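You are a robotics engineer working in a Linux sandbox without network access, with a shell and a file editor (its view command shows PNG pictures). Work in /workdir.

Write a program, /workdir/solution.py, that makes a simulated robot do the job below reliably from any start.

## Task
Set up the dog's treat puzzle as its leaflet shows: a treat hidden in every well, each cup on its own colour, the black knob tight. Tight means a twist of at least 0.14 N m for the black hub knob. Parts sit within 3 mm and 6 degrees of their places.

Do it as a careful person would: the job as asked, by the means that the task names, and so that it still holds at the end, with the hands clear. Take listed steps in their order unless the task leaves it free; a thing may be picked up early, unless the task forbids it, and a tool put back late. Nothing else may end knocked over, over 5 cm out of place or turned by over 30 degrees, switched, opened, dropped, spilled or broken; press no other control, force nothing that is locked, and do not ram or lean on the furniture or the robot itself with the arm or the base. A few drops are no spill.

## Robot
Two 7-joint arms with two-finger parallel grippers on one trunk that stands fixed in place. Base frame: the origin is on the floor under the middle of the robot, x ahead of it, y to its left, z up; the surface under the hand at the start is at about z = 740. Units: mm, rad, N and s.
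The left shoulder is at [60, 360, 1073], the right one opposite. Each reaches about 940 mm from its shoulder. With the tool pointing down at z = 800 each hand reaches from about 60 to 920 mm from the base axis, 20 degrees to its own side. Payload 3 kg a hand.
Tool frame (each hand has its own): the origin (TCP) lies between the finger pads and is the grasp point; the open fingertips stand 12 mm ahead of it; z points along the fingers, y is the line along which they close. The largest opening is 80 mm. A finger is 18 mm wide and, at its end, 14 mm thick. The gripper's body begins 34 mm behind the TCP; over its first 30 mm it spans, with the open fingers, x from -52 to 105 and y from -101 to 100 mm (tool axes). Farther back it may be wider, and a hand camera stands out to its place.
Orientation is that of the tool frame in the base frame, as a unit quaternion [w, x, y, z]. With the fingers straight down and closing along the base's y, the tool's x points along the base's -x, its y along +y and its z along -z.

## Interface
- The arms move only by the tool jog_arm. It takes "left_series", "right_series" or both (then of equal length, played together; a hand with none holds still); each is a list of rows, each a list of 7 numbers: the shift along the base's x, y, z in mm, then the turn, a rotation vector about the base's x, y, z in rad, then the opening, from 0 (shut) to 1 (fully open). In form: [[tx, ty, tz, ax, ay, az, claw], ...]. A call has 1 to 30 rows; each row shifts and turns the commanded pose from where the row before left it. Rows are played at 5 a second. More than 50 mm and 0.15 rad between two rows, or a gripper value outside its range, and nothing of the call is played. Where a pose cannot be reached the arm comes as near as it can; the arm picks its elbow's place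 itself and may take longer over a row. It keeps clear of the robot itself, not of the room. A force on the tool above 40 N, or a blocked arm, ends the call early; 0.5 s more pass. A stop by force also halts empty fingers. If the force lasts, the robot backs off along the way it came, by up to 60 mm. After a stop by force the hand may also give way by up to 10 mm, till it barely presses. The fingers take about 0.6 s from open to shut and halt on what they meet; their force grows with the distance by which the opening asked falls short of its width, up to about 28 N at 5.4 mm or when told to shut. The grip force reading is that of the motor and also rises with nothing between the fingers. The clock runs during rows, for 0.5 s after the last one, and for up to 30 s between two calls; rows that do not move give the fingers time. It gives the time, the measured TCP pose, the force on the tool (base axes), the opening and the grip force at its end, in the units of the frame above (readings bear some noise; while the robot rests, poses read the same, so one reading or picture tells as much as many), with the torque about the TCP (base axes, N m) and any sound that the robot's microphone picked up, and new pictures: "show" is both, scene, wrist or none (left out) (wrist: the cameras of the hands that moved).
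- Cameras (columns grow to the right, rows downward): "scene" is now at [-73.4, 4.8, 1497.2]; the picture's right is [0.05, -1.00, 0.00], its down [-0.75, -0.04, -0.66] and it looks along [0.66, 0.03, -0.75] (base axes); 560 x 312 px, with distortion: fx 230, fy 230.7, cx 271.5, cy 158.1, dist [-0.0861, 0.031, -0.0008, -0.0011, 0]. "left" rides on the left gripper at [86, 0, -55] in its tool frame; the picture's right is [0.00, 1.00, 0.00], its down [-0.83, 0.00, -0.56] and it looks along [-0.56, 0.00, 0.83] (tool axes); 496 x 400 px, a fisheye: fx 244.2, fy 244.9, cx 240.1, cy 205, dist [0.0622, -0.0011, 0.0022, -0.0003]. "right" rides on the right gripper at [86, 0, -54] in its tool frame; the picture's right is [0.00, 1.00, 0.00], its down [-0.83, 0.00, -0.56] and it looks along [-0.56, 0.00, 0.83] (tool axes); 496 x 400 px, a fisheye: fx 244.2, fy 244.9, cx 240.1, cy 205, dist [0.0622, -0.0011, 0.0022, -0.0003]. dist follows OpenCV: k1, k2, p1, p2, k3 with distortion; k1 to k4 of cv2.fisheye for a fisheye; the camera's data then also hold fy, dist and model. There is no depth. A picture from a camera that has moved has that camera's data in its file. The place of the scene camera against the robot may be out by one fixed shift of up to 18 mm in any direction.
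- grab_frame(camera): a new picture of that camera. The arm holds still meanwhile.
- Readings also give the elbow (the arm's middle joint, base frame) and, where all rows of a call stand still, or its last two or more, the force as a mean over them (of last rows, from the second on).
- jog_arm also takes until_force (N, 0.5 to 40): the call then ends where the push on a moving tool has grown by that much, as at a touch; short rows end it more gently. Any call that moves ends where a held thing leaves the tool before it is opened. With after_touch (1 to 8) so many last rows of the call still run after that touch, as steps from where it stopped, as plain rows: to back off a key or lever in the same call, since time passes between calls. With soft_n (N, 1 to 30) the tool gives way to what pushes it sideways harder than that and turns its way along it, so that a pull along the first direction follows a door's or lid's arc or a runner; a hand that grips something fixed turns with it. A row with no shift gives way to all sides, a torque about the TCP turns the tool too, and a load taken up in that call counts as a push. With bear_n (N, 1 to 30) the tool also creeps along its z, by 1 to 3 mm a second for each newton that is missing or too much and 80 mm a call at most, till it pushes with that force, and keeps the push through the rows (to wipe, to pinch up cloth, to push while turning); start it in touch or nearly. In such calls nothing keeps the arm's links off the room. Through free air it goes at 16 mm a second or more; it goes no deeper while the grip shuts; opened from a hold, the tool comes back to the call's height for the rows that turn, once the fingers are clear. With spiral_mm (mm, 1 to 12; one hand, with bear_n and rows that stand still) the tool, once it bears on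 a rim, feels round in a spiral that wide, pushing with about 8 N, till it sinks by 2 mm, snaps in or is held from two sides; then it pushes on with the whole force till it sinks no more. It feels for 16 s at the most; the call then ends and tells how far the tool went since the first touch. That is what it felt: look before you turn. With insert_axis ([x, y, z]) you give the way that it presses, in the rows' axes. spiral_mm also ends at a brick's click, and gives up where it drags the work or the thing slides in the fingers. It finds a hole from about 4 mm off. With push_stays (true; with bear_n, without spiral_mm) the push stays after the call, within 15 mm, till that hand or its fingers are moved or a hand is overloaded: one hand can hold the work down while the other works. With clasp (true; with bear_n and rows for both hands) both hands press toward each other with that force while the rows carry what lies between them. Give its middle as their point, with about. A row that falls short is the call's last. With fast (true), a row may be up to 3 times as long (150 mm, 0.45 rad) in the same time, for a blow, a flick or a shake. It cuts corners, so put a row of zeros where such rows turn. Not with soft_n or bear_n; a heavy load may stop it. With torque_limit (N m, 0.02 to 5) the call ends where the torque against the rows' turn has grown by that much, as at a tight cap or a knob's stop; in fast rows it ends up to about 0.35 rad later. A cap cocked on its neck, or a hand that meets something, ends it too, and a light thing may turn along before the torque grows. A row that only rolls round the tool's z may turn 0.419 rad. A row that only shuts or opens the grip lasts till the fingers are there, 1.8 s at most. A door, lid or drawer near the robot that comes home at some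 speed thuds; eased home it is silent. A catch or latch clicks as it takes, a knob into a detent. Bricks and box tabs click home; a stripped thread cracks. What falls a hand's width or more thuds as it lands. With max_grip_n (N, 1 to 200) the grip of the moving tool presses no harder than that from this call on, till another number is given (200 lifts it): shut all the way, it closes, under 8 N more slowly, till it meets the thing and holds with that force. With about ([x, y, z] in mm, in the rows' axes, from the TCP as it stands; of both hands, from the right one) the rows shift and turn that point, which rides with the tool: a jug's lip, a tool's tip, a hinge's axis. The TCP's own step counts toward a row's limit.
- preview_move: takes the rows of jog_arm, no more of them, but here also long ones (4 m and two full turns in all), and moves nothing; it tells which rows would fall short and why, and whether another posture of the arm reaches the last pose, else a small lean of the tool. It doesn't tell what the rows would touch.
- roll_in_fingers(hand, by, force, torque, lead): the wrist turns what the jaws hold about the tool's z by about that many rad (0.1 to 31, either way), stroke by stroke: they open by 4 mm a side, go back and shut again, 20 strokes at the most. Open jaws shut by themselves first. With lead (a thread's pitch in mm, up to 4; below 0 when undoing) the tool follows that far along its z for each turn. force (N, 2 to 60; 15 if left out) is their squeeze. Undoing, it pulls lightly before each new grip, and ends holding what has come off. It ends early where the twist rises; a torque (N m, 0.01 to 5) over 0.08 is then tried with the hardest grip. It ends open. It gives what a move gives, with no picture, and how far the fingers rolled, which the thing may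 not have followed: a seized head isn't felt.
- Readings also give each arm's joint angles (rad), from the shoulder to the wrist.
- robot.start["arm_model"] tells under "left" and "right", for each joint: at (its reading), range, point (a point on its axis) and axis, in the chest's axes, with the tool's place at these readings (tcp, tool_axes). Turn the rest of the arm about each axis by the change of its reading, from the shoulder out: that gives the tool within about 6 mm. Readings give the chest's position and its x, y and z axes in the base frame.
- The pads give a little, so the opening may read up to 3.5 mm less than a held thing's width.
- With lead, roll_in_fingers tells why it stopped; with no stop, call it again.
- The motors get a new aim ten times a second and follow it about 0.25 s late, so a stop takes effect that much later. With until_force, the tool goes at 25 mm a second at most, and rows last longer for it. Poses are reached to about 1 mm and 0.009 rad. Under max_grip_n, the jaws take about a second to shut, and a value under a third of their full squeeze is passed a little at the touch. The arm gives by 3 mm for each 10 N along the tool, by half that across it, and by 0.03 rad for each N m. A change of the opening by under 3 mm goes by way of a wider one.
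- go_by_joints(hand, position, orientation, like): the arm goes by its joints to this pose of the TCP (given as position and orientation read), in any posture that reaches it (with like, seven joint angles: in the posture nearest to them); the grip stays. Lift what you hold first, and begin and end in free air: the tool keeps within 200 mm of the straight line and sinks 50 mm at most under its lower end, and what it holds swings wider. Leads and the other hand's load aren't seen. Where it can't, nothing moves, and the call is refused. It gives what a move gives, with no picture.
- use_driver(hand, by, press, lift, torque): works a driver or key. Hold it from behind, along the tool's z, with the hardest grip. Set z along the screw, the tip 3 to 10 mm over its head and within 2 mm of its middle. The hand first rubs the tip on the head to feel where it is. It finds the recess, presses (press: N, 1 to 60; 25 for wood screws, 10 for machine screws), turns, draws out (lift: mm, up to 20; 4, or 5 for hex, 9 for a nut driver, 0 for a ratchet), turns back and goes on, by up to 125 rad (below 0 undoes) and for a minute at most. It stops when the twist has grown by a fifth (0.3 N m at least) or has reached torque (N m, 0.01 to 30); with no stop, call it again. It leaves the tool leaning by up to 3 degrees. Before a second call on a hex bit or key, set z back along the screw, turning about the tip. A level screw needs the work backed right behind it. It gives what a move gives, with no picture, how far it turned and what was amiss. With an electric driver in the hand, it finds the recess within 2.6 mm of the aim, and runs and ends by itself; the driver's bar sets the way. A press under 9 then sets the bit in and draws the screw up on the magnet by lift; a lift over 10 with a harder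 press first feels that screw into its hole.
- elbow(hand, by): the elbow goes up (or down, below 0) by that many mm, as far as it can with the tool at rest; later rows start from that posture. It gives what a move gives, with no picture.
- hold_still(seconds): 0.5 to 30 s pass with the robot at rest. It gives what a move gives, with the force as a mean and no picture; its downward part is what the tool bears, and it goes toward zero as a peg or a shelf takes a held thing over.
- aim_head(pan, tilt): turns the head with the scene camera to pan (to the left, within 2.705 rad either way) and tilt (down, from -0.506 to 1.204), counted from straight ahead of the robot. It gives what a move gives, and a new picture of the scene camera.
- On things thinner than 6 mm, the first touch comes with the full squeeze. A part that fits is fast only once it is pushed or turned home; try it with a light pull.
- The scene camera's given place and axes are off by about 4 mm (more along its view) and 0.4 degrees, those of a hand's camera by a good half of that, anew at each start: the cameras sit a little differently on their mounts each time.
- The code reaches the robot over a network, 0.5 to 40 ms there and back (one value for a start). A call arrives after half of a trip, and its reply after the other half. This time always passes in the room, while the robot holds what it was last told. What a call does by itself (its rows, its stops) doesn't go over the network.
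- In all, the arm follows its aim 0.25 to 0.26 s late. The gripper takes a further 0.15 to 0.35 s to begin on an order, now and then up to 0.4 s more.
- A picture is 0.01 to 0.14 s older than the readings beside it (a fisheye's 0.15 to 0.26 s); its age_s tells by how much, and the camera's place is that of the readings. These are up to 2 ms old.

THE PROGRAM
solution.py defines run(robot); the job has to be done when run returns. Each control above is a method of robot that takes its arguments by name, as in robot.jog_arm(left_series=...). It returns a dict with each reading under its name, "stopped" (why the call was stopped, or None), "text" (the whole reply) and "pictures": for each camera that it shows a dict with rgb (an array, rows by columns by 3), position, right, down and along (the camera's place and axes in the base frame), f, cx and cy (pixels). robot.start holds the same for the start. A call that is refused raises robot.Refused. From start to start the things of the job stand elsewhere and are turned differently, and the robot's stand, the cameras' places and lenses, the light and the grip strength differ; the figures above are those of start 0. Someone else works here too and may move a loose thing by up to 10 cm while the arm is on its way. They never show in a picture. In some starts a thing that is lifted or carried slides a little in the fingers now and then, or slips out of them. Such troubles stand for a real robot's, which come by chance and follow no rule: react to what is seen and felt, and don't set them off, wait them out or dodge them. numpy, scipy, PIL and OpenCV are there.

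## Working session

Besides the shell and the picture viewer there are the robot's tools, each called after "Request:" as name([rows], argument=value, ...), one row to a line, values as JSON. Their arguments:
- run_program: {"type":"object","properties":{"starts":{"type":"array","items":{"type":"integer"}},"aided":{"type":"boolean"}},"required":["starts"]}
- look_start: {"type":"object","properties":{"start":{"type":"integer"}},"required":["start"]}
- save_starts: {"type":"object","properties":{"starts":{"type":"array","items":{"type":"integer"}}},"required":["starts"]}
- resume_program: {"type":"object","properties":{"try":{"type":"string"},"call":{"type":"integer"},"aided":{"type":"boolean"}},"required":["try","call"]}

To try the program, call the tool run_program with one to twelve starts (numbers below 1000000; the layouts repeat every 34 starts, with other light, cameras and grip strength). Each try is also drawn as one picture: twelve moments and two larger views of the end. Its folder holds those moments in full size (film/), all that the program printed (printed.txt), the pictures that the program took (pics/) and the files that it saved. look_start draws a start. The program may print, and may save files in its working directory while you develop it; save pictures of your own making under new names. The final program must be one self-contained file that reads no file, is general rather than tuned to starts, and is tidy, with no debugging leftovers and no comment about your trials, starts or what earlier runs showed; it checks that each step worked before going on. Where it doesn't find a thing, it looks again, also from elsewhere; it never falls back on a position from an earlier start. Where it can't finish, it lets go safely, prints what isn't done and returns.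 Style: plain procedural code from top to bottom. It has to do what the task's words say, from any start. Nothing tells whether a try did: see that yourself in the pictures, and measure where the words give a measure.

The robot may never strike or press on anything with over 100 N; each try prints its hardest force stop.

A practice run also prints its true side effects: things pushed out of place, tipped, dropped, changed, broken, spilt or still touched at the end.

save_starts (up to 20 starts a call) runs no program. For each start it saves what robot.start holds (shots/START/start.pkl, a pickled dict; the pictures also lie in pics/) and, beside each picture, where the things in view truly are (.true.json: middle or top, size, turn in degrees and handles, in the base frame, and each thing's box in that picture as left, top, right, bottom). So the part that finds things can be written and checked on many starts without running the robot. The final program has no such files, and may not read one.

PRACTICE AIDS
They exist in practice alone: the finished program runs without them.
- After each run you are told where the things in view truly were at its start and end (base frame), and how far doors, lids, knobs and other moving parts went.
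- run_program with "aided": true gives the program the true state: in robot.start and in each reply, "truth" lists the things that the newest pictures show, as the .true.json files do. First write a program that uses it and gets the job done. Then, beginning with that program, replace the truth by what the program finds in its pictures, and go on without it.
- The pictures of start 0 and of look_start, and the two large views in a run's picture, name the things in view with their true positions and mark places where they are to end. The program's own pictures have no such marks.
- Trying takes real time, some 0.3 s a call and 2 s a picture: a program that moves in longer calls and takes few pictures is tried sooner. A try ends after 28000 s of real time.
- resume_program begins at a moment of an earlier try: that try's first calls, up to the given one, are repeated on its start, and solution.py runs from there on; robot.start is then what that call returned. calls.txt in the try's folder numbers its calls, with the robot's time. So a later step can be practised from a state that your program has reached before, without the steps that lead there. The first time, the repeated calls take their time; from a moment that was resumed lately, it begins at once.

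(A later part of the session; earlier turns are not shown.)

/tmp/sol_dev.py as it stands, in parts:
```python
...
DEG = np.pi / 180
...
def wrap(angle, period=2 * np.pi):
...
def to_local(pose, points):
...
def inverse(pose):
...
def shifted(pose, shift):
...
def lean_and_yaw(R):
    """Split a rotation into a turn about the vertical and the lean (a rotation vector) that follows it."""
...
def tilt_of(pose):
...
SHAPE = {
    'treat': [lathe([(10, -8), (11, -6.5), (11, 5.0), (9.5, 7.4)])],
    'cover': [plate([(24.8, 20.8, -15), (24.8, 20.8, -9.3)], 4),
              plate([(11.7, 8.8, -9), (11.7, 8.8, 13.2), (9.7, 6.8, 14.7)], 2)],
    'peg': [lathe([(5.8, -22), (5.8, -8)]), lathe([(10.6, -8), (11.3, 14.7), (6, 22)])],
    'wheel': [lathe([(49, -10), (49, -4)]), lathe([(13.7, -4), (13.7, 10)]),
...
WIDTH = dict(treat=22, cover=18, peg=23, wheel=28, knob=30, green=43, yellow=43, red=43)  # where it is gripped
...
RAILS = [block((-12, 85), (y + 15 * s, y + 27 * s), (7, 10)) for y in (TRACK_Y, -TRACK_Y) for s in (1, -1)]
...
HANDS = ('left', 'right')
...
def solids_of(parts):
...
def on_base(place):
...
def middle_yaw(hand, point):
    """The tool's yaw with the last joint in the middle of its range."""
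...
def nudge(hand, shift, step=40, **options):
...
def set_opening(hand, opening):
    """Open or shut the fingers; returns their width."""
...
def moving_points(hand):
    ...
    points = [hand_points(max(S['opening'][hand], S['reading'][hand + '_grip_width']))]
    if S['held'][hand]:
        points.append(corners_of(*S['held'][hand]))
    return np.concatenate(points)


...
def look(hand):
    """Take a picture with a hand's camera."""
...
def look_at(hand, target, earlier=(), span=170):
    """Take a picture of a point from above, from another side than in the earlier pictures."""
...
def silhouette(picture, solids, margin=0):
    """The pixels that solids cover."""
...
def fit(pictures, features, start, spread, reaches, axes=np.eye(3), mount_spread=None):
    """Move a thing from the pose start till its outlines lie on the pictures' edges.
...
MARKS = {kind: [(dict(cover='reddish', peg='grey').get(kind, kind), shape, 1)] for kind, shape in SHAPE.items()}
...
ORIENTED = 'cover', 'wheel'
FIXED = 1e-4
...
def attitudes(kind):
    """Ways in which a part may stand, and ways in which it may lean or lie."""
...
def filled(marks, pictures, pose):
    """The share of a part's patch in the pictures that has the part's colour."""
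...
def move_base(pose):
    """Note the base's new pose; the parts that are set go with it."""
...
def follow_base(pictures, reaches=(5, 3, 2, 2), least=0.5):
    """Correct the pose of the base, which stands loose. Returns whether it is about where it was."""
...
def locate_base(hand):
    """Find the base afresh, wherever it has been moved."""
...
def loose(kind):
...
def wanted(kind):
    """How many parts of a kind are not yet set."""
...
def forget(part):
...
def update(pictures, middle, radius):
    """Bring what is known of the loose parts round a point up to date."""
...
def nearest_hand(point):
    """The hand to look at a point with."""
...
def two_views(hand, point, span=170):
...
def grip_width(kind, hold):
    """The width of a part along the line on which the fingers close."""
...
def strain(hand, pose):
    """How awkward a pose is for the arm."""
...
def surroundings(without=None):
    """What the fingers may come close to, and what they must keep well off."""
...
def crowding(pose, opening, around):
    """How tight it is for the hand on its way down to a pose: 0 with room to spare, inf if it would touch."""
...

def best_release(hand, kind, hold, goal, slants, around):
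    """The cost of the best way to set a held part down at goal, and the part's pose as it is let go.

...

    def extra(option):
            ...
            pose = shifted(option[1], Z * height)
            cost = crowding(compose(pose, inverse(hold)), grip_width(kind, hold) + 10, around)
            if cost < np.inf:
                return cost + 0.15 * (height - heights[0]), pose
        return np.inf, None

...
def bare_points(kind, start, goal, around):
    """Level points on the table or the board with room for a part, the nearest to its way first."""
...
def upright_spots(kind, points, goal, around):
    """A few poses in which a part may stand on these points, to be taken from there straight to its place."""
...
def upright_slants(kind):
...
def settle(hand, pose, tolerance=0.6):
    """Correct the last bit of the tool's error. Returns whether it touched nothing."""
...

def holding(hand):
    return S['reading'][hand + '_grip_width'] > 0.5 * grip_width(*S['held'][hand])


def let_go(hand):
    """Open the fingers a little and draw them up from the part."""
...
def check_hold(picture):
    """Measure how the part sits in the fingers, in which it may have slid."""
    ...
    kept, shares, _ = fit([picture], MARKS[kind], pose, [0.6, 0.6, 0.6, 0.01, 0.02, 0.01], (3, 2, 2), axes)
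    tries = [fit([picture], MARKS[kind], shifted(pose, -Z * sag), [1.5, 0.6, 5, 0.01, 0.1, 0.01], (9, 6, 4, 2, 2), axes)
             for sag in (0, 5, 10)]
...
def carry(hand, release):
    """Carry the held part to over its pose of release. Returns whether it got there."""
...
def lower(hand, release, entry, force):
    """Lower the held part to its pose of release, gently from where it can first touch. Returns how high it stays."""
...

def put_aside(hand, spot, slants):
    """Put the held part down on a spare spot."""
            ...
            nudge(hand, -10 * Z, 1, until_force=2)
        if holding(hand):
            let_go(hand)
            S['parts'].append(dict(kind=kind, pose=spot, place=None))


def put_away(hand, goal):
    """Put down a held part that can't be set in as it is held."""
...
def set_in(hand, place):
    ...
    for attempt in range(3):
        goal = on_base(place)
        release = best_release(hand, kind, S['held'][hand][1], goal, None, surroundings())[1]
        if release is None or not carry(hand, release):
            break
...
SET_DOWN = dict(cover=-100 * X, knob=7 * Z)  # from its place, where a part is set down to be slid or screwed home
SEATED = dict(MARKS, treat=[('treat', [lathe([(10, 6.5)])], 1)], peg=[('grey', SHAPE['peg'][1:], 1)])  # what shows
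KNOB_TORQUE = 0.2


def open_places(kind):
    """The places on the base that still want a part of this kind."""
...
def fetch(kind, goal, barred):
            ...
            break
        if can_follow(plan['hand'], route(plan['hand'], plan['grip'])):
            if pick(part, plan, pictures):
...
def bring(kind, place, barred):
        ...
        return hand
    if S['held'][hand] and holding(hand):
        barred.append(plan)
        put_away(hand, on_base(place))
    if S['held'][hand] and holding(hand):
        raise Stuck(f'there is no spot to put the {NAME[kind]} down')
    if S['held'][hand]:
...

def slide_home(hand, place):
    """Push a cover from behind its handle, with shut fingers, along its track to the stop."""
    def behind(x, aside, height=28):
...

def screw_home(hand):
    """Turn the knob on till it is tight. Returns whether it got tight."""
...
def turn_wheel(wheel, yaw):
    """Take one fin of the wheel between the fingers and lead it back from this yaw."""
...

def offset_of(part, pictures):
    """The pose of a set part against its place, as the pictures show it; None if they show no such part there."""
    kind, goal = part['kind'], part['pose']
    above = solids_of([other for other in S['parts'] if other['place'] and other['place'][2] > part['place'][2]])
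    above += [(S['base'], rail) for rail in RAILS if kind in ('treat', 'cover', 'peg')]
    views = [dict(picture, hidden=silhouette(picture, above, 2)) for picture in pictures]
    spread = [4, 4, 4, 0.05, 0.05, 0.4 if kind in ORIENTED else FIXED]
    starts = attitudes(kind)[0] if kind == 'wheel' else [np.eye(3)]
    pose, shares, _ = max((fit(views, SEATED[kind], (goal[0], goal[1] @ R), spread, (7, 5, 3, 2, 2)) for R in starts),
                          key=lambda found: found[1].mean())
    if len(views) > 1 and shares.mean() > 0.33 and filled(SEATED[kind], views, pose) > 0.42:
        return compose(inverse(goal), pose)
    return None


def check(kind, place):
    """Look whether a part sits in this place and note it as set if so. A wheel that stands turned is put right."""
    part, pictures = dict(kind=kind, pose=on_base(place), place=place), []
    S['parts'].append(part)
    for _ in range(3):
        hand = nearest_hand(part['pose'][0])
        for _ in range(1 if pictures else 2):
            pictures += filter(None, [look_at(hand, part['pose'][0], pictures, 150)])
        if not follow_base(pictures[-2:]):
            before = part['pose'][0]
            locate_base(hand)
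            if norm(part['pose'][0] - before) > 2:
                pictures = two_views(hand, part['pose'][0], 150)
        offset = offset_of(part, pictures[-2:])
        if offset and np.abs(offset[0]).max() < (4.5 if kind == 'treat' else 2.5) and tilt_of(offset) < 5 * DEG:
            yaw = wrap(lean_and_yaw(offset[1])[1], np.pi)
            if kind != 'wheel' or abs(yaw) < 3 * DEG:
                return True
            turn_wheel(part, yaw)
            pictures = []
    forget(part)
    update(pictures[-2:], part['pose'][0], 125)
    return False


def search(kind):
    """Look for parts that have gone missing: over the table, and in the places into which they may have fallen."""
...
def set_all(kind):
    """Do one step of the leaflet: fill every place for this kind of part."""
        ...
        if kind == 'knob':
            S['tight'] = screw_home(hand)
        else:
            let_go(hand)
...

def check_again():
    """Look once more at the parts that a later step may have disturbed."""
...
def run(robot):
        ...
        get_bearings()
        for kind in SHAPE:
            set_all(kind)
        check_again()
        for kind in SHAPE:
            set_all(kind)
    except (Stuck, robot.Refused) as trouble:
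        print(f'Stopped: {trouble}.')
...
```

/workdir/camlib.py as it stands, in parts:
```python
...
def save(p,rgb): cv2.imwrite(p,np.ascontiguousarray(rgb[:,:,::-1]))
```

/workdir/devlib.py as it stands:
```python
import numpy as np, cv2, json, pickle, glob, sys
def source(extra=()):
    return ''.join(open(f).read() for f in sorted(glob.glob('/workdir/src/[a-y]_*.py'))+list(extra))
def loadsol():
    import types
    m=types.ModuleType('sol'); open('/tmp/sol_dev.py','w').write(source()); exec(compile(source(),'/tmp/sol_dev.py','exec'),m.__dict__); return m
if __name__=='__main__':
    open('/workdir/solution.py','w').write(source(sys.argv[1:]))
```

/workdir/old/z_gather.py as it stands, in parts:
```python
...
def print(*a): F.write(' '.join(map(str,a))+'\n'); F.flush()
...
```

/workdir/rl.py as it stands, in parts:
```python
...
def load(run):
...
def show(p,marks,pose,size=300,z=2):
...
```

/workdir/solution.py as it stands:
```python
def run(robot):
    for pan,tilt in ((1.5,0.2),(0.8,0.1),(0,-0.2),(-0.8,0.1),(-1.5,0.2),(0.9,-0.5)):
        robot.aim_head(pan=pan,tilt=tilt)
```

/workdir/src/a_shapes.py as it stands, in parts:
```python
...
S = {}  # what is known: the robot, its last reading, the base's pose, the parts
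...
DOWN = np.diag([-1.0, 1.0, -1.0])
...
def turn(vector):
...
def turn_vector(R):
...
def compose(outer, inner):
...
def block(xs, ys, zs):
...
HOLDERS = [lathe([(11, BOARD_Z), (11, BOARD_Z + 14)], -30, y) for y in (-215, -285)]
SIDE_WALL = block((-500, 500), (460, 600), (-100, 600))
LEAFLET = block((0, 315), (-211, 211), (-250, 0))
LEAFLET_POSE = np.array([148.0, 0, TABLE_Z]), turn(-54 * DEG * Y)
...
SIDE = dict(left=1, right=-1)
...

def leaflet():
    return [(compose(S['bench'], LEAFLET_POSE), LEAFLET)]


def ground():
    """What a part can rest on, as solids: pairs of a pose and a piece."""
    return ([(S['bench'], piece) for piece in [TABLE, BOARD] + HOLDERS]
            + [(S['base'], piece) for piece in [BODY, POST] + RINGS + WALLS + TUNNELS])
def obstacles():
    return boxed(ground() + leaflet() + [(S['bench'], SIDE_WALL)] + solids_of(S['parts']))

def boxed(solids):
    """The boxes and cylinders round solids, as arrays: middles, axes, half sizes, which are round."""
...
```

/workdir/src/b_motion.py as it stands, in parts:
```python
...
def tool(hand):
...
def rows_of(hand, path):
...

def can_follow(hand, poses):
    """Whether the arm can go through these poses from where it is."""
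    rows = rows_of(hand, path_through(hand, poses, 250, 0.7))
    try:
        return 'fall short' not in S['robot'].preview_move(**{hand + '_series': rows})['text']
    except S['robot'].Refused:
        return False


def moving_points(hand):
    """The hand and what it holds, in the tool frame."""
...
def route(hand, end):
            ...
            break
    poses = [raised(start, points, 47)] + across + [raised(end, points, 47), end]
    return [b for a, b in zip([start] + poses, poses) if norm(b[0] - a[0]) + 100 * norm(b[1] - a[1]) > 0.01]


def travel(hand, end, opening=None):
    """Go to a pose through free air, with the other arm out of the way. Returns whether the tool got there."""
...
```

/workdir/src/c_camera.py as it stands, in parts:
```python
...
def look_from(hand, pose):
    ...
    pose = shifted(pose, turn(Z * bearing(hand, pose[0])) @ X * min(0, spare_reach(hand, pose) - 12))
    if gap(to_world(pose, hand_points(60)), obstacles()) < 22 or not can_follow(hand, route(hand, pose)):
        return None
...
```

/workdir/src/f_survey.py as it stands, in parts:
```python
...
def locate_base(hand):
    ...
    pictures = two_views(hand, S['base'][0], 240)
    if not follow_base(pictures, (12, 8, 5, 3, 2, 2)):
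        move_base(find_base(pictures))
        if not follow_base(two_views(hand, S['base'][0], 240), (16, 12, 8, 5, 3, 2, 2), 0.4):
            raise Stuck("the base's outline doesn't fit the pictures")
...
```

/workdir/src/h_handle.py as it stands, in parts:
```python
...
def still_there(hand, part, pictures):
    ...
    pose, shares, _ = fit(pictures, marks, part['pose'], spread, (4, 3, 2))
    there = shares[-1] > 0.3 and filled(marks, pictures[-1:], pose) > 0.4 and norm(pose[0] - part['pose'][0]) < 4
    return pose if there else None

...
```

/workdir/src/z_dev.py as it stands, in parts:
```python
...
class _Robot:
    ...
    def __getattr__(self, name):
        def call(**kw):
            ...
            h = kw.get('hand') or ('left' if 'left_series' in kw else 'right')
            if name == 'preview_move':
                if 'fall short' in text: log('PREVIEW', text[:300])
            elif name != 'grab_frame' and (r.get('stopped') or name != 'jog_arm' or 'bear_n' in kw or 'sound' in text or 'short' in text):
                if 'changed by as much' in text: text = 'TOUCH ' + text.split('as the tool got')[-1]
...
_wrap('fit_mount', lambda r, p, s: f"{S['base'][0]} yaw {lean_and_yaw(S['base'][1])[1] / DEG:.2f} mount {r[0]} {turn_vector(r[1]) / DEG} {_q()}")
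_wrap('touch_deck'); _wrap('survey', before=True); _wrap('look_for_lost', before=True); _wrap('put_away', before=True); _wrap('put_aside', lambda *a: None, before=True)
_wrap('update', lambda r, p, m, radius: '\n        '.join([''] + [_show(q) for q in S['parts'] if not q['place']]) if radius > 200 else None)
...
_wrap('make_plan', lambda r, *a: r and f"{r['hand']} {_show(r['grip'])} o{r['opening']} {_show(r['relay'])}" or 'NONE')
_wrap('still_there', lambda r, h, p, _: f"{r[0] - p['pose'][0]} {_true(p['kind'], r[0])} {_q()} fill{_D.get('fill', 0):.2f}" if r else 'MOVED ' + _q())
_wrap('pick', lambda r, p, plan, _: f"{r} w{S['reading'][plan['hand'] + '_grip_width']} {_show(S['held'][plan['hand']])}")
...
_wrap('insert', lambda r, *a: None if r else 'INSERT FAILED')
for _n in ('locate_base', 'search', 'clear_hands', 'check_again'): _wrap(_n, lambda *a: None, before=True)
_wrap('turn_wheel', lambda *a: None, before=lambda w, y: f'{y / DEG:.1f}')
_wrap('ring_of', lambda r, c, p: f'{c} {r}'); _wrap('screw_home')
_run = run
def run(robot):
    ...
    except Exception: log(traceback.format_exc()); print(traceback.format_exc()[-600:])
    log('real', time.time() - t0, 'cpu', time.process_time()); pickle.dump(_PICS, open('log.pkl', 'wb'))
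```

```bash
cd /workdir; cp -r src old/src_015; python3 - <<'E'
import re
def sub(f,a,b,n=1):
    s=open(f).read(); assert s.count(a)>=1,(f,a); assert n!=1 or s.count(a)==1,(f,a,s.count(a)); open(f,'w').write(s.replace(a,b))
A='src/a_shapes.py'
sub(A,"SIDE_WALL = block((-500, 500), (460, 600), (-100, 600))","FRIDGE = block((-450, 400), (505, 1100), (-750, 1100))")
sub(A,'''def leaflet():
    return [(compose(S['bench'], LEAFLET_POSE), LEAFLET)]
''','''def leaflet():
    return [(compose(S['bench'], LEAFLET_POSE), LEAFLET)]


def fridge():
    return [(S['bench'], FRIDGE)]
''')
sub(A,"[(S['bench'], SIDE_WALL)]","fridge()")
sub('src/g_plan.py',"[(S['bench'], SIDE_WALL)]","fridge()")
B='src/b_motion.py'
sub(B,'''def can_follow(hand, poses):
    """Whether the arm can go through these poses from where it is."""
    rows = rows_of(hand, path_through(hand, poses, 250, 0.7))
    try:
        return 'fall short' not in S['robot'].preview_move(**{hand + '_series': rows})['text']
    except S['robot'].Refused:
        return False


''','''def arm(hand, angles):
    """For rows of joint angles: a point on each joint's axis, those axes, the tool's place and its axes."""
    model, points, axes = S['robot'].start['arm_model'][hand], [], []
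    shift = np.tile(S['reading']['chest position'], (len(angles), 1))
    R = np.tile(np.transpose(S['reading']['chest axes']), (len(angles), 1, 1))
    for point, axis, change in zip(model['point'], model['axis'], (angles - model['at']).T):
        points.append(R @ point + shift)
        axes.append(R @ axis)
        R = R @ Rotation.from_rotvec(np.outer(change, axis)).as_matrix()
        shift = points[-1] - R @ point
    return np.stack(points, 1), np.stack(axes, 1), R @ model['tcp'] + shift, R @ np.transpose(model['tool_axes'])


def follow(hand, angles, pose):
    """The joint angles after a short step to a pose, moved as little as can be, and the way that leaves the tool be."""
    points, axes, place, R = arm(hand, angles)
    ways, gains, effects = np.linalg.svd(np.concatenate([np.cross(axes, place[:, None] - points) / 300, axes], 2))
    miss = np.c_[(pose[0] - place) / 300, turn_vector(pose[1] @ R.transpose(0, 2, 1))]
    change = np.einsum('nij,nj,njk,nk->ni', ways[..., :6], gains / (gains ** 2 + 1e-3), effects, miss)
    return angles + change, ways[..., 6]


def postures(hand):
    """The arm's joint angles, then those with the elbow swung ever farther to either side and the tool at rest."""
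    found = [np.array([S['reading'][hand + '_joint angles']] * 2)]
    swing = follow(hand, found[0], tool(hand))[1] * [[1], [-1]]
    for _ in range(9):
        angles, way = follow(hand, found[-1] + 0.2 * swing, tool(hand))
        swing = way * np.sign(np.sum(way * swing, 1, keepdims=True))
        found.append(angles)
    return np.concatenate(found)[1:]


def elbow_room(hand, angles):
    """For rows of joint angles, the gap between the forearm and the fridge."""
    points, axes = arm(hand, angles)[:2]
    balls = [np.linspace(points[:, 3] + side * axes[:, 3], points[:, 4] + side * axes[:, 5], 5) for side in (60, -60)]
    return distances(np.reshape(balls, (-1, 3)), *boxed(fridge())).reshape(10, -1).min(0) - 60


def swing_for(hand, path):
    """The postures by which to swing the elbow first, so that the arm has room all along a path; None if none do."""
    track = [postures(hand)]
    for pose in path[1:]:
        track.append(follow(hand, track[-1], pose)[0])
    low, high = np.transpose(S['robot'].start['arm_model'][hand]['range'])
    spare = np.minimum(track[-1] - low, np.min(np.minimum(track - low, high - track)[1:], 0)).min(1)
    room = elbow_room(hand, np.concatenate(track)).reshape(len(track), -1).min(0)
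    cost = (np.maximum(0, 25 - room) / 8 + 8 * np.maximum(0, 0.12 - spare) + 0.8 * track[-1][:, 2] ** 2
            + 0.4 * (np.arange(len(room)) > 0) + np.where((room > 0) & (spare > -0.05), 0, np.inf))
    best = np.argmin(cost)
    return track[0][best:0:-6][::-1] if cost[best] < np.inf else None


''')
s=open(B).read()
s=s[:s.index('def travel(')]+'''def take_turn(hand):
    if S['working'] not in (hand, None):
        park(S['working'])
    S['working'] = hand


def can_travel(hand, end):
    """Whether the arm can get to a pose."""
    take_turn(hand)
    path = path_through(hand, route(hand, end), 48)
    if swing_for(hand, path) is None:
        return False
    rows = rows_of(hand, path[:-1:1 + len(path) // 20] + path[-1:])
    try:
        return 'fall short' not in S['robot'].preview_move(**{hand + '_series': rows})['text']
    except S['robot'].Refused:
        return False


def swing_elbow(hand, swing):
    """Take the arm through these postures, with the tool at rest above the parts."""
    move(hand, raised(tool(hand), moving_points(hand), 55))
    pose = {name: S['reading'][f'{hand}_{name}'] for name in ('position', 'orientation')}
    try:
        for angles in swing:
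            S['reading'] = S['robot'].go_by_joints(hand=hand, like=angles.tolist(), **pose)
    except S['robot'].Refused:
        pass


def travel(hand, end, opening=None):
    """Go to a pose through free air, with the other arm out of the way. Returns whether the tool got there."""
    take_turn(hand)
    for _ in range(3):
        path = path_through(hand, route(hand, end), 31 if S['held'][hand] else 48)
        swing = swing_for(hand, path)
        if swing is None or not len(swing):
            break
        swing_elbow(hand, swing)
    if swing is not None:
        S['opening'][hand] = S['opening'][hand] if opening is None else opening
        play(hand, path, rest=3)
    return norm(tool(hand)[0] - end[0]) < 8 and norm(turn_vector(tool(hand)[1] @ end[1].T)) < 0.08


def park(hand):
    travel(hand, (np.array([420.0, 300 * SIDE[hand], 1250]), DOWN))
    S['working'] = None
'''
open(B,'w').write(s)
sub('src/c_camera.py',"not can_follow(hand, route(hand, pose))","not can_travel(hand, pose)")
E
cat > t21.py <<'E'
import devlib,pickle,numpy as np,re,time,types
from fk import fk
np.set_printoptions(precision=2,suppress=True,linewidth=200)
s=devlib.loadsol()
st=pickle.load(open('shots/22/start.pkl','rb'))
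s.S.update(robot=types.SimpleNamespace(start=st),reading=dict(st),held=dict(left=None,right=None),opening=dict(left=60,right=60),parts=[])
from scipy.spatial.transform import Rotation
def setq(q,hand='left'):
    _,_,p,R=s.arm(hand,np.array([q])); x,y,z,w=Rotation.from_matrix(R[0]).as_quat()
    s.S['reading'].update({hand+'_joint angles':list(q),hand+'_position':p[0],hand+'_orientation':[w,x,y,z]})
if __name__=='__main__':
  for r in (1,14,17,22,32):
    L=open(f'runs/014_start{r}/log.txt').read().split('\n')
    b=[l for l in L if 'fit_mount' in l][-1]; b=np.array(re.search(r'\[(.*?)\]',b).group(1).split(),float)
    s.S['bench']=s.S['base']=(b,np.eye(3))
    for i,l in enumerate(L):
        if 'FAILED left' in l and 'leant' in L[i-1]:
            q=eval(l[l.rindex('['):]); setq(q)
            m=re.search(r'\(\[(.*?)\] l(\d+) y(\S+)\)',l); end=(b+np.array(m.group(1).split(),float),s.turn(s.Z*float(m.group(3))*s.DEG)@s.DOWN)
            t=time.time(); path=s.path_through('left',s.route('left',end),48); sw=s.swing_for('left',path); t=time.time()-t
            dev=None
            if sw is not None and len(sw):
                Q=np.vstack([q,sw]); dev=np.linalg.norm(s.arm('left',(Q[1:]+Q[:-1])/2)[2]-s.tool('left')[0],axis=1)
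            print(r,s.elbow_room('left',np.array([q])),len(path),None if sw is None else sw[-1:],dev,f'{t:.3f}')
E
OMP_NUM_THREADS=1 python3 t21.py
```

```text
1 [-9.87] 7 [[ 0.13  0.5   0.12  1.84 -0.01  0.69 -3.13]] [3.45 5.99] 0.034
1 [-16.02] 3 [[ 0.05  0.6   0.08  1.59 -0.04  0.91 -2.81]] [0.94 7.15] 0.019
1 [-7.03] 4 [[ 0.13  0.37 -0.    2.29  0.    0.48  0.11]] [0.49 3.6 ] 0.023
1 [-18.01] 20 [[ 0.62  0.46 -0.41  2.16  0.33  0.58 -0.91]] [5.5  4.1  4.43] 0.063
1 [-18.67] 3 [[ 0.14  0.41  0.05  2.18 -0.04  0.54 -0.67]] [2.59 4.32] 0.021
1 [-11.65] 7 [[ 0.3   0.41 -0.1   2.16  0.07  0.56 -0.86]] [5.35 4.09] 0.030
1 [-18.43] 6 [[ 0.26  0.41 -0.08  2.19  0.05  0.54 -0.99]] [5.32 3.97] 0.028
1 [-18.22] 3 [[ 0.14  0.4   0.04  2.2  -0.04  0.54 -0.93]] [2.51 4.2 ] 0.019
1 [-15.78] 2 [[ 0.09  0.74  0.    1.57  0.01  0.83 -0.4 ]] [0.9  7.17] 0.017
1 [-16.11] 8 [[ 0.18  0.73 -0.08  1.62  0.08  0.8  -0.6 ]] [3.48 6.8 ] 0.031
1 [-16.07] 3 [[ 0.08  0.72  0.04  1.63 -0.03  0.79 -0.53]] [0.9  7.03] 0.019
1 [-17.34] 7 [[ 0.24  0.64 -0.04  1.79  0.03  0.71 -1.23]] [7.75 6.12] 0.029
1 [-17.34] 2 [[ 0.13  0.64  0.07  1.79 -0.07  0.72 -1.17]] [3.62 6.5 ] 0.017
14 [-12.99] 3 [[-0.07  0.69  0.05  1.53 -0.05  0.76 -3.11]] [3.88 7.19] 0.021
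14 [-16.68] 17 [[-0.49  0.49  0.52  2.14 -2.41  0.07  0.11]] [1.72] 0.053
14 [-15.96] 11 [[-0.49  0.47  0.61  2.45 -0.   -0.16 -1.87]] [2.81 2.78 2.58] 0.039
14 [-7.28] 20 [[-0.44  0.53  0.38  2.22 -1.75 -0.13 -0.26]] [0.46] 0.061
17 [-16.98] 4 [[ 0.09  0.51  0.15  1.81 -0.05  0.72 -3.1 ]] [3.64 6.29] 0.024
22 [-16.03] 5 [[ 0.27  0.85 -0.07  1.27  0.06  0.99 -2.99]] [3.85 7.79] 0.025
32 [-14.09] 3 [[ 0.11  0.72  0.02  1.41  0.    0.95 -3.14]] [3.94 7.6 ] 0.021
32 [-14.18] 13 [[-0.06  0.73  0.22  1.44 -0.16  0.95 -2.75]] [8.27] 0.045
```

```bash
cd /workdir; cat > ed.py <<'E'
def sub(f,a,b,n=1):
    f=f if '/' in f else __import__('glob').glob(f'/workdir/src/{f}_*.py')[0]
    s=open(f).read(); assert s.count(a)>=1,(f,a); assert n!=1 or s.count(a)==1,(f,a,s.count(a)); open(f,'w').write(s.replace(a,b))
def redef(f,name,new):
    import re,glob
    f=f if '/' in f else glob.glob(f'/workdir/src/{f}_*.py')[0]
    s=open(f).read(); i=s.index(f'def {name}('); m=re.search(r'\n\n\n(?=\S)',s[i:]); j=i+m.start()+1 if m else len(s)
    open(f,'w').write(s[:i]+new.strip('\n')+'\n'+s[j:] if new.strip() else s[:i]+s[j+2:])
E
python3 - <<'E'
from ed import *
redef('b','swing_for','''
def rate_postures(hand, path):
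    """Postures from which the arm may begin a path, and their costs: inf if it would lack room on the way."""
    track = [postures(hand)]
    for pose in path[1:]:
        track.append(follow(hand, track[-1], pose)[0])
    low, high = np.transpose(S['robot'].start['arm_model'][hand]['range'])
    spare = np.minimum(track[1:] - low, high - track[1:]).min(axis=(0, 2))
    room = elbow_room(hand, np.concatenate(track)).reshape(len(track), -1).min(0)
    costs = np.maximum(0, 20 - room) / 8 + 8 * np.maximum(0, 0.12 - spare) + 0.8 * track[-1][:, 2] ** 2
    costs[0] -= 0.4
    return track[0], np.where((room > -3) & (spare > -0.05), costs, np.inf)
''')
sub('b','''    if swing_for(hand, path) is None:
''','''    if rate_postures(hand, path)[1].min() == np.inf:
''')
redef('b','travel','''
def travel(hand, end, opening=None):
    """Go to a pose through free air, with the other arm out of the way. Returns whether the tool got there."""
    take_turn(hand)
    if opening is not None:
        S['opening'][hand] = opening
    for tries_left in (2, 1, 0):
        path = path_through(hand, route(hand, end), 31 if S['held'][hand] else 48)
        starts, costs = rate_postures(hand, path)
        if np.argmin(costs) == 0 or not tries_left:
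            break
        swing_elbow(hand, starts[np.argmin(costs):0:-6][::-1])
    if costs[0] < np.inf:
        play(hand, path, rest=3)
    return norm(tool(hand)[0] - end[0]) < 8 and norm(turn_vector(tool(hand)[1] @ end[1].T)) < 0.08
''')
sub('b','''    poses = [raised(start, points, 47)] + across + [raised(end, points, 47), end]
    return [b for a, b in zip([start] + poses, poses) if norm(b[0] - a[0]) + 100 * norm(b[1] - a[1]) > 0.01]''',
'''    poses = [raised(start, points, 47)] + across + [raised(end, points, 47)]
    return [a for a, b in zip(poses, poses[1:] + [end]) if norm(b[0] - a[0]) + 100 * norm(b[1] - a[1]) > 0.01] + [end]''')
E
sed -n '/^def route/,/^def take/p' src/b_motion.py
```

```text
def route(hand, end):
    """Poses that lead up, across above all the parts, round the leaflet if need be, and down."""
    start, points = tool(hand), moving_points(hand)
    for limit in (np.inf, 100, 40, -20):
        corners = [shifted(pose, -X * max(0, pose[0][0] - S['bench'][0][0] - limit)) for pose in (start, end)]
        across = corners[:1] + between(hand, *corners, 60, 0.4)
        across = [raised(pose, points, 47) for pose in across]
        if all(gap(to_world(pose, points), boxed(leaflet())) > 15 for pose in across[1:-1]):
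            break
    poses = [raised(start, points, 47)] + across + [raised(end, points, 47)]
    return [a for a, b in zip(poses, poses[1:] + [end]) if norm(b[0] - a[0]) + 100 * norm(b[1] - a[1]) > 0.01] + [end]


def take_turn(hand):
```

```bash
cd /workdir; python3 - <<'E'
from ed import *
sub('g','def best_release(hand, kind, hold, goal, slants, around):','def best_release(hand, kind, hold, goal, slants, around, allowed=bool):')
sub('g','''            cost = crowding(compose(pose, inverse(hold)), grip_width(kind, hold) + 10, around)
            if cost < np.inf:
''','''            cost = crowding(compose(pose, inverse(hold)), grip_width(kind, hold) + 10, around)
            if cost < np.inf and allowed(compose(pose, inverse(hold))):
''')
redef('h','holding','''
def holding(hand):
    return bool(S['held'][hand]) and S['reading'][hand + '_grip_width'] > 0.5 * grip_width(*S['held'][hand])
''')
sub('h','[1.5, 0.6, 5, 0.01, 0.1, 0.01], (9, 6, 4, 2, 2), axes)','[1.5, 0.6, 5, 0.01, 0.02, 0.01], (9, 6, 4, 2, 2), axes)')
redef('h','put_aside','''
def release_at(hand, goal, slants=None):
    """The best pose in which to let the held part go at goal, of those that the arm can get to; or None."""
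    return best_release(hand, *S['held'][hand], goal, slants, surroundings(), lambda pose: can_travel(hand, pose))[1]


def put_down(hand, release, spot):
    """Let the held part go at a pose over a spot on the table or the board."""
    kind = S['held'][hand][0]
    if release and carry(hand, release):
        check_hold(look(hand))
        lower(hand, release, 2, 2)
        if not S['reading']['stopped']:
            nudge(hand, -10 * Z, 1, until_force=2)
        if holding(hand):
            let_go(hand)
            S['parts'].append(dict(kind=kind, pose=spot, place=None))


def put_aside(hand, spot, slants):
    put_down(hand, release_at(hand, spot, slants), spot)
''')
redef('h','put_away','''
def put_away(hand, goal, origin):
    """Put down a held part that can't be set in as it is held: upright if it can be, at worst where it came from."""
    kind, around = S['held'][hand][0], surroundings()
    spots = upright_spots(kind, bare_points(kind, tool(hand)[0], goal, around), goal, around)
    for slants in (upright_slants(kind), [-90, -45, 45, 90]):
        for spot in spots:
            if holding(hand):
                put_aside(hand, spot, slants)
    if holding(hand):
        put_down(hand, origin, origin)
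''')
sub('h',"release = best_release(hand, kind, S['held'][hand][1], goal, None, surroundings())[1]","release = release_at(hand, goal)")
sub('h','''        goal = on_base(place)
        release = release_at(hand, goal)
''','''        goal = on_base(place)
        release = release_at(hand, goal) if holding(hand) else None
''')
sub('i',"if can_follow(plan['hand'], route(plan['hand'], plan['grip'])):","if can_travel(plan['hand'], plan['grip']):")
sub('i','''    if S['held'][hand] and holding(hand):
        barred.append(plan)
        put_away(hand, on_base(place))
    if S['held'][hand] and holding(hand):
''','''    if holding(hand):
        barred.append(plan)
        put_away(hand, on_base(place), compose(plan['grip'], plan['hold']))
    if holding(hand):
''')
redef('i','slide_home','''
def handiest(poses):
    """The hand for which these poses are least awkward."""
    return min(HANDS, key=lambda hand: sum(strain(hand, pose) for pose in poses) + (hand != S['working']))


def slide_home(place, offset):
    """Push a cover from this offset along its track to the stop, with shut fingers behind its handle."""
    def behind(x, aside, height=29):
        return on_base((x - 23.5, place[1] + aside, height))[0], S['base'][1] @ turn(-0.25 * Y) @ DOWN

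    x, hand = place[0] + offset[0], handiest([behind(place[0] + 4, 0)])
    if not travel(hand, behind(x - 10, 0, 59), 0):
        return
    for aside in (0, 4, -4):
        if move(hand, behind(x - 10, aside), 5, until_force=3) and settle(hand, behind(x - 10, aside)):
            if x > place[0] - 8 or move(hand, behind(place[0] - 8, aside), 5, until_force=3):
                nudge(hand, S['base'][1] @ X * 12, 0.8, until_force=2)
            x = to_local(S['base'], tool(hand)[0])[0] + 23.5
        nudge(hand, S['base'][1] @ X * -6)
        if x > place[0] - 2:
            break
    nudge(hand, 30 * Z, 12)
''')
redef('i','screw_home','''
def screw_home(hand, place, high):
    """Turn the knob, which is that high over its place, till it is tight. The grip is put right between turns."""
    for by in (3, 31, 31, 31, 31):
        S['reading'] = S['robot'].roll_in_fingers(hand=hand, by=by, force=20, torque=KNOB_TORQUE, lead=KNOB_LEAD)
        S['tight'], S['held'][hand] = 'rose to the torque' in S['reading']['text'], None
        high = max(0, high - S['reading']['fingers rolled'] * KNOB_LEAD / (2 * np.pi))
        set_opening(hand, WIDTH['knob'] + 14)
        position, R = tool(hand)
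        position[2] = on_base(place)[0][2] + high + 5.5
        if S['tight'] or not move(hand, (position, turn(Z * lean_and_yaw(R @ DOWN)[1]) @ DOWN), 2, until_force=3):
            break
    nudge(hand, 40 * Z, 12)


def tighten(place, high):
    """Take hold of the knob on its post and screw it home."""
    point = on_base(place)[0] + (high + 5.5) * Z
    hand = nearest_hand(point)
    grip = point, turn(Z * middle_yaw(hand, point)) @ DOWN
    if travel(hand, shifted(grip, 30 * Z), WIDTH['knob'] + 14) and move(hand, grip, 3, until_force=3):
        settle(hand, grip)
        screw_home(hand, place, high)
''')
sub('i',"KNOB_TORQUE = 0.2\n","KNOB_TORQUE, KNOB_LEAD = 0.2, 1.2\n")
redef('i','offset_of','''
def offset_of(part, pictures):
    """The pose of a set part against its place, as the pictures show it; None if they show no such part there."""
    kind, goal = part['kind'], part['pose']
    if len(pictures) < 2:
        return None
    above = solids_of([other for other in S['parts'] if other['place'] and other['place'][2] > part['place'][2]])
    above += [(S['base'], rail) for rail in RAILS if kind in ('treat', 'cover', 'peg')]
    views = [dict(picture, hidden=silhouette(picture, above, 2)) for picture in pictures]
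    spread = [4, 4, 4, 0.05, 0.05, 0.4 if kind in ORIENTED else FIXED]
    starts = [(shift, R) for R in (attitudes(kind)[0] if kind == 'wheel' else [np.eye(3)])
              for shift in np.linspace(0 * X, SET_DOWN.get(kind, 0), dict(cover=11, knob=2).get(kind, 1))]
    pose, shares, _ = max((fit(views, SEATED[kind], compose(goal, start), spread, (7, 5, 3, 2, 2)) for start in starts),
                          key=lambda found: found[1].mean())
    if shares.mean() > 0.33 and filled(SEATED[kind], views, pose) > 0.42:
        return compose(inverse(goal), pose)
    return None


def yaw_of(offset):
    return wrap(lean_and_yaw(offset[1])[1], np.pi)


def seated(kind, offset):
    """Whether a part at this offset from its place is as it should be."""
    near = offset and np.abs(offset[0]).max() < (4.5 if kind == 'treat' else 2.5) and tilt_of(offset) < 5 * DEG
    return bool(near) and (kind != 'wheel' or abs(yaw_of(offset)) < 3 * DEG) and (kind != 'knob' or S['tight'])


def put_right(part, offset):
    """Slide, turn or screw home a part that is in its track or on the post. Returns whether it was such a part."""
    (x, y, z), kind, place = offset[0], part['kind'], part['place']
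    if tilt_of(offset) > 5 * DEG or abs(y) > 2.5:
        return False
    if kind == 'cover' and x < 0 and abs(z) < 2.5 and any(hole[1] == place[1] for hole in open_places('peg')):
        slide_home(place, offset[0])
    elif kind == 'wheel' and max(abs(x), abs(z)) < 2.5:
        turn_wheel(part, yaw_of(offset))
    elif kind == 'knob' and abs(x) < 2.5 and z < 10:
        tighten(place, max(0, z))
    else:
        return False
    return True
''')
redef('i','check','''
def check(kind, place):
    """Look whether a part sits in this place, put it right if it nearly does, and note it as set if it does."""
    part, pictures = dict(kind=kind, pose=on_base(place), place=place), []
    S['parts'].append(part)
    for _ in range(4):
        hand = nearest_hand(part['pose'][0])
        for _ in range(1 if pictures else 2):
            pictures += filter(None, [look_at(hand, part['pose'][0], pictures, 150)])
        if not follow_base(pictures[-2:]):
            before = part['pose'][0]
            locate_base(hand)
            if norm(part['pose'][0] - before) > 2:
                pictures = two_views(hand, part['pose'][0], 150)
        offset = offset_of(part, pictures[-2:])
        if seated(kind, offset):
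            return True
        if offset and put_right(part, offset):
            pictures = []
    forget(part)
    update(pictures[-2:], part['pose'][0], 125)
    return False
''')
sub('i','''            S['tight'] = screw_home(hand)
''','''            screw_home(hand, place, SET_DOWN[kind][2])
''')
sub('i','slide_home(hand, place)\n        check','slide_home(place, SET_DOWN[kind])\n        check')
redef('i','check_again','''
def review():
    """Look at all the set parts that are not hidden, since a later step may have disturbed them."""
    pictures = two_views(nearest_hand(S['base'][0]), S['base'][0], 220)
    follow_base(pictures)
    lids = [part['place'] for part in S['parts'] if part['place'] and part['kind'] != 'treat']
    for part in [part for part in S['parts'] if part['place']]:
        hidden = part['kind'] == 'treat' and any(norm(np.subtract(lid, part['place'])[:2]) < 35 for lid in lids)
        if not hidden and not seated(part['kind'], offset_of(part, pictures)):
            forget(part)
            check(part['kind'], part['place'])
''')
sub('i','''        for kind in SHAPE:
            set_all(kind)
        check_again()
        for kind in SHAPE:
            set_all(kind)
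''','''        for _ in range(2 * len(SHAPE)):
            steps = [kind for kind in SHAPE if wanted(kind)]
            if steps:
                set_all(steps[0])
                review()
''')
sub('i','''        if S['held'][hand]:
            nudge(hand, Z * (S['deck']''','''        if holding(hand):
            nudge(hand, Z * (S['deck']''')
E
python3 devlib.py; python3 chk.py; cat > t22.py <<'E'
from rl import *
import time
for run,calls in (('014_start21',(477,480,483)),('014_start1',(594,597,600)),('014_start22',(1116,)),('014_start28',(481,451))):
    L=load(run)
    for c in calls:
        P=before(L,c,2); T=[t for t in P[-1]['truth'] if 'knob' in t['name']][0]['centre']
        b0=s.S['base']; s.S['held']=dict(left=None,right=None)
        kn=[p for p in s.S['parts']]
        views=[dict(p,hidden=s.silhouette(p,s.solids_of(s.S['parts']),3)) for p in P]
        out=[]
        for reaches,dx in (((5,3,2,2),0),((12,8,5,3,2,2),0),((5,3,2,2),-8),((5,3,2,2),8),((20,16,12,8,5,3,2,2),0)):
            pose,sh,_=s.fit(views,s.BASE_MARKS,s.shifted(b0,s.X*dx),[reaches[0]]*2+[s.FIXED]*3+[reaches[0]/200],reaches)
            out.append(f'{(pose[0]-T)[:2].round(1)} {sh.mean():.2f}')
        print(run,c,(b0[0]-T)[:2].round(1),' | '.join(out))
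E
OMP_NUM_THREADS=1 python3 t22.py
```

```text
unused []
014_start21 477 [9.9 4.7] [6.5 0.2] 0.59 | [0.3 0.3] 0.75 | [0.3 0.3] 0.75 | [15.6  2.8] 0.30 | [0.3 0.3] 0.75
014_start21 480 [6.5 0.2] [ 5.7 -0. ] 0.54 | [0.3 0.1] 0.69 | [0.3 0.1] 0.69 | [12.4 -0.1] 0.50 | [0.3 0.1] 0.69
014_start21 483 [ 5.7 -0. ] [3.3 0. ] 0.63 | [0.1 0.1] 0.76 | [0.1 0.1] 0.75 | [10.1 -0.1] 0.57 | [0.1 0.1] 0.75
014_start1 594 [7.8 1.1] [ 4.7 -0.8] 0.63 | [ 0.3 -0.7] 0.75 | [ 0.3 -0.7] 0.75 | [13.8 -0.8] 0.50 | [ 0.3 -0.7] 0.75
014_start1 597 [ 4.7 -0.8] [ 3.4 -0.6] 0.65 | [ 0.3 -0.6] 0.76 | [ 0.2 -0.6] 0.76 | [10.7 -0.7] 0.54 | [ 0.3 -0.6] 0.76
014_start1 600 [ 3.4 -0.6] [ 0.5 -0.6] 0.73 | [ 0.4 -0.6] 0.74 | [-0.6 -0.5] 0.69 | [ 8.5 -0.6] 0.53 | [ 0.4 -0.6] 0.74
014_start22 1116 [-0.6  0. ] [-1.  -0.7] 0.76 | [-1.2 -0.7] 0.75 | [-4.4 -0.8] 0.65 | [ 5.  -0.7] 0.60 | [-1.2 -0.7] 0.75
014_start28 481 [1.2 1.2] [0.1 0.9] 0.78 | [0.1 0.9] 0.78 | [-2.1  1. ] 0.69 | [6.2 0.9] 0.60 | [0.1 0.9] 0.78
014_start28 451 [204.5 154.5] [204.9 154.2] 0.72 | [204.9 154.2] 0.72 | [200.3 154.2] 0.61 | [210.4 154.1] 0.62 | [204.9 154.2] 0.72
```

```bash
cd /workdir; python3 - <<'E'
from ed import *
redef('f','follow_base','''
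def follow_base(pictures):
    """Correct the pose of the base, which stands loose. Returns whether it is about where it was."""
    views = []
    for picture in pictures:
        held = S['held'][picture['hand']]
        things = S['parts'] + ([dict(kind=held[0], pose=compose(picture['tool'], held[1]))] if held else [])
        views.append(dict(picture, hidden=silhouette(picture, solids_of(things), 3)))
    tries = [fit(views, BASE_MARKS, S['base'], [reaches[0]] * 2 + [FIXED] * 3 + [reaches[0] / 200], reaches)
             for reaches in ((5, 3, 2, 2), (18, 12, 8, 5, 3, 2, 2))]
    pose, shares, _ = max(tries, key=lambda found: found[1].sum())
    fits = shares.sum() > 0.5 * len(pictures)
    if fits:
        move_base(pose)
    return fits
''')
sub('f','if not follow_base(pictures, (12, 8, 5, 3, 2, 2)):','if not follow_base(pictures):')
sub('f',"if not follow_base(two_views(hand, S['base'][0], 240), (16, 12, 8, 5, 3, 2, 2), 0.4):","if not follow_base(two_views(hand, S['base'][0], 240)):")
E
grep -h MOVED runs/01[14]_start*/log.txt | wc -l; grep MOVED runs/01[14]_start*/log.txt | cut -c1-90
cat > t23.py <<'E'
from rl import *
L=load('014_start1'); ims=[]
for c in (445,476,454):
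    p=before(L,c,1)[0]
    part=min((q for q in s.S['parts'] if q['kind']=='peg' and not q['place']),key=lambda q:np.linalg.norm(q['pose'][0]-p['tool'][0]))
    a=show(p,s.MARKS['peg'],part['pose'],400,2)
    p2=dict(p,rgb=(np.dstack([s.cue(p,'grey'),s.cue(p,'peg'),p['free']*.4])*255).astype(np.uint8))
    ims.append(np.vstack([a,show(p2,[],part['pose'],400,2)])); print(s.filled(s.MARKS['peg'],[p],part['pose']))
Image.fromarray(np.hstack(ims)).save('view/v.png')
E
OMP_NUM_THREADS=1 python3 t23.py
```

```text
6
runs/014_start1/log.txt: 683.9 #445   still_there -> MOVED [70 70 54]
runs/014_start1/log.txt: 747.7 #476   still_there -> MOVED [84 70 10]
runs/014_start19/log.txt: 308.9 #196   still_there -> MOVED [97 95  0]
runs/014_start20/log.txt: 311.9 #194   still_there -> MOVED [77 87  0]
runs/014_start21/log.txt:1139.8 #633   still_there -> MOVED [66 83 29]
runs/014_start22/log.txt:1040.1 #1153   still_there -> MOVED [68 69  0]
0.3176214487802372
0.45207916428201833
0.5357963313025146
```

View /workdir/view/v.png

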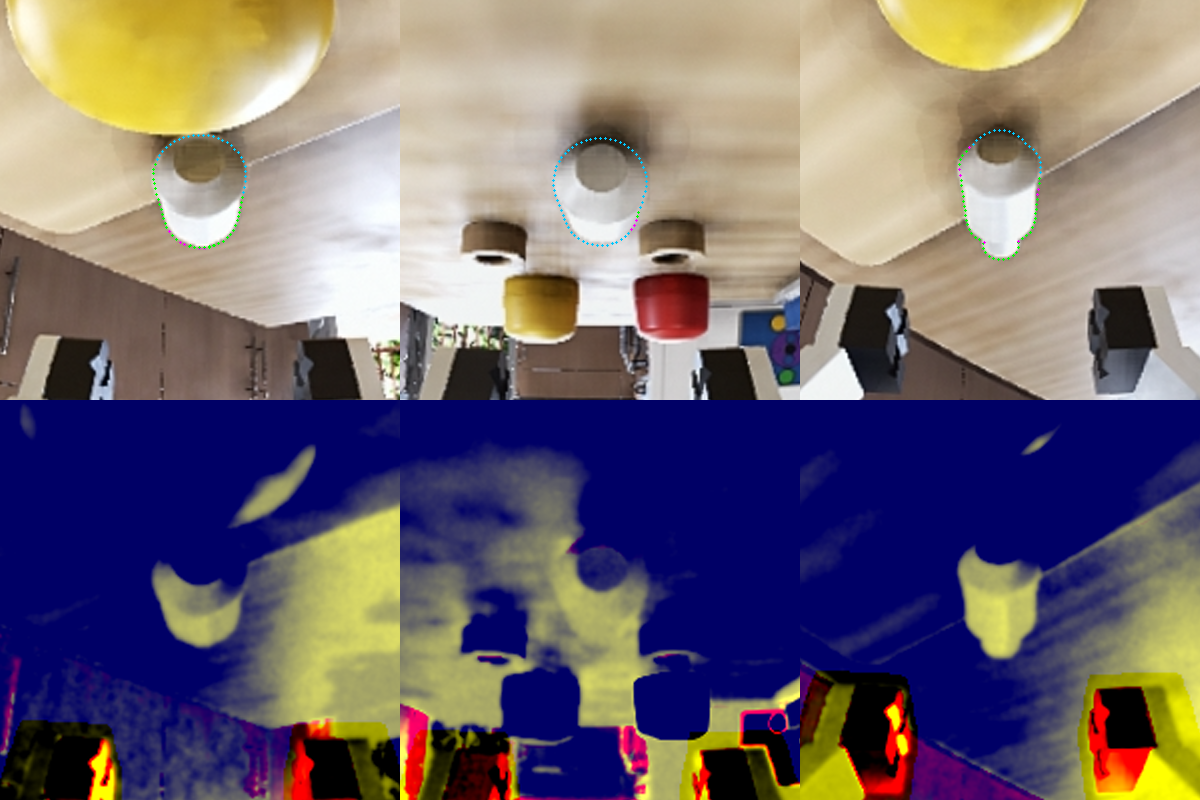

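```bash
cd /workdir; python3 - <<'E'
from ed import *
sub('h','''    there = shares[-1] > 0.3 and filled(marks, pictures[-1:], pose) > 0.4 and norm(pose[0] - part['pose'][0]) < 4
    return pose if there else None''','''    likeness = shares[-1] + filled(marks, pictures[-1:], pose)
    least = 0.45 if part['kind'] == 'peg' else 0.85  # a white peg hardly shows against glare
    return pose if likeness > least and norm(pose[0] - part['pose'][0]) < 4 else None''')
Z='/workdir/src/z_dev.py'
sub(Z,"('locate_base', 'search', 'clear_hands', 'check_again')","('locate_base', 'search', 'clear_hands', 'review', 'tighten', 'slide_home', 'screw_home')")
sub(Z,"; _wrap('screw_home')","\n_wrap('swing_elbow', lambda r, h, sw: f\"{h} {len(sw)} {np.round(sw[-1], 2).tolist()} got {S['reading'][h + '_joint angles']}\")\n_wrap('put_down', lambda *a: None, before=True)")
sub(Z,"; _wrap('put_aside', lambda *a: None, before=True)","")
sub(Z,"""else 'MOVED ' + _q())""","""else f"MOVED {_q()} fill{_D.get('fill', 0):.2f} {_true(p['kind'], p['pose'][0])}")""")
sub(Z,"""            if name == 'preview_move':
""","""            if 'left_joint angles' in r:
                _D.setdefault('q', []).append((_D['calls'], r['left_joint angles'], r['right_joint angles']))
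                if 'bench' in S: _D['room'] = min(_D.get('room', 999), elbow_room('left', np.array([r['left_joint angles']]))[0])
            if name == 'preview_move':
""")
sub(Z,"elif name != 'grab_frame' and (r.get('stopped') or name != 'jog_arm' or","elif name != 'grab_frame' and (r.get('stopped') or name not in ('jog_arm', 'go_by_joints') or 'leant' in text or 'touch' in text or")
sub(Z,"log('real', time.time() - t0, 'cpu', time.process_time());","log('real', time.time() - t0, 'cpu', time.process_time(), 'room', _D.get('room'));")
E
cat > t24.py <<'E'
from rl import *
import time
L=load('014_start19')
for c in (427,430,433,376):
    P=before(L,c,2); part=[q for q in s.S['parts'] if q['kind']=='cover' and q['place']][-1]; t=time.time()
    o=s.offset_of(part,P); print(o and (o[0].round(1),s.tilt_of(o)/s.DEG,s.yaw_of(o)/s.DEG),time.time()-t)
L=load('014_start28'); P=before(L,481,2); s.S['tight']=False
for part in s.S['parts']:
    if part['place']:
        o=s.offset_of(part,P); print(part['kind'],part['place'],o and o[0].round(1),s.seated(part['kind'],o))
E
OMP_NUM_THREADS=1 python3 t24.py; python3 devlib.py; python3 chk.py; awk 'length>120{print FILENAME":"FNR}' src/[a-y]*.py; python3 devlib.py src/z_dev.py
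```

```text
(array([-22.4,  -0. ,  -0.9]), np.float64(0.5809314324059436), np.float64(0.30210434630570754)) 0.49506449699401855
(array([-20.9,   0. ,   0.3]), np.float64(0.47833287613649156), np.float64(-0.7559476244863986)) 0.5080409049987793
(array([-21.2,   0.2,   0.8]), np.float64(0.18631497996633686), np.float64(-0.7123709304678767)) 0.5067174434661865
(array([ 0.1, -0. , -0.9]), np.float64(0.7974573147857058), np.float64(-0.6470840817236089)) 0.5072345733642578
treat (50, 95, -9) None False
treat (50, -95, -9) None False
treat (0, 29, -9) None False
treat (0, -29, -9) None False
treat (75, 0, -9) [-0.5  0.  -0.8] True
treat (-69.6, -34, -9) [-1.5  1.3  0.8] True
treat (-69.6, 34, -9) [ 1.4 -0.2 -0.7] True
cover (50, 95, 15) [ 0.2 -0.6 -0.7] True
cover (50, -95, 15) [ 0.6 -0.6 -1.2] True
peg (12, 95, 6) [ 0.3 -0.5  1.3] True
peg (12, -95, 6) [-0.1 -0.4  0.4] True
wheel (0, 0, 10) [-0.9 -0.2  0.8] True
knob (0, 0, 30) [-0.4 -0.1  1.8] False
unused []
src/h_handle.py:70
```

```bash
cd /workdir; python3 - <<'E'
from ed import *
redef('h','check_hold','''
def check_hold(picture):
    """Measure how the part sits in the fingers, in which it may have slid."""
    hand = picture['hand']
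    kind, hold = S['held'][hand]
    pose, axes, twist = compose(picture['tool'], hold), picture['tool'][1], [0.01, 0.02, 0.01]
    kept, shares, _ = fit([picture], MARKS[kind], pose, [0.6, 0.6, 0.6] + twist, (3, 2, 2), axes)
    tries = [fit([picture], MARKS[kind], shifted(pose, -Z * sag), [1.5, 0.6, 5] + twist, (9, 6, 4, 2, 2), axes)
             for sag in (0, 5, 10)]
    slid, better, _ = max(tries, key=lambda found: found[1][0])
    S['held'][hand] = kind, compose(inverse(picture['tool']), slid if better[0] > shares[0] + 0.12 else kept)
''')
E
python3 devlib.py src/z_dev.py
```

```text
(no output)
```

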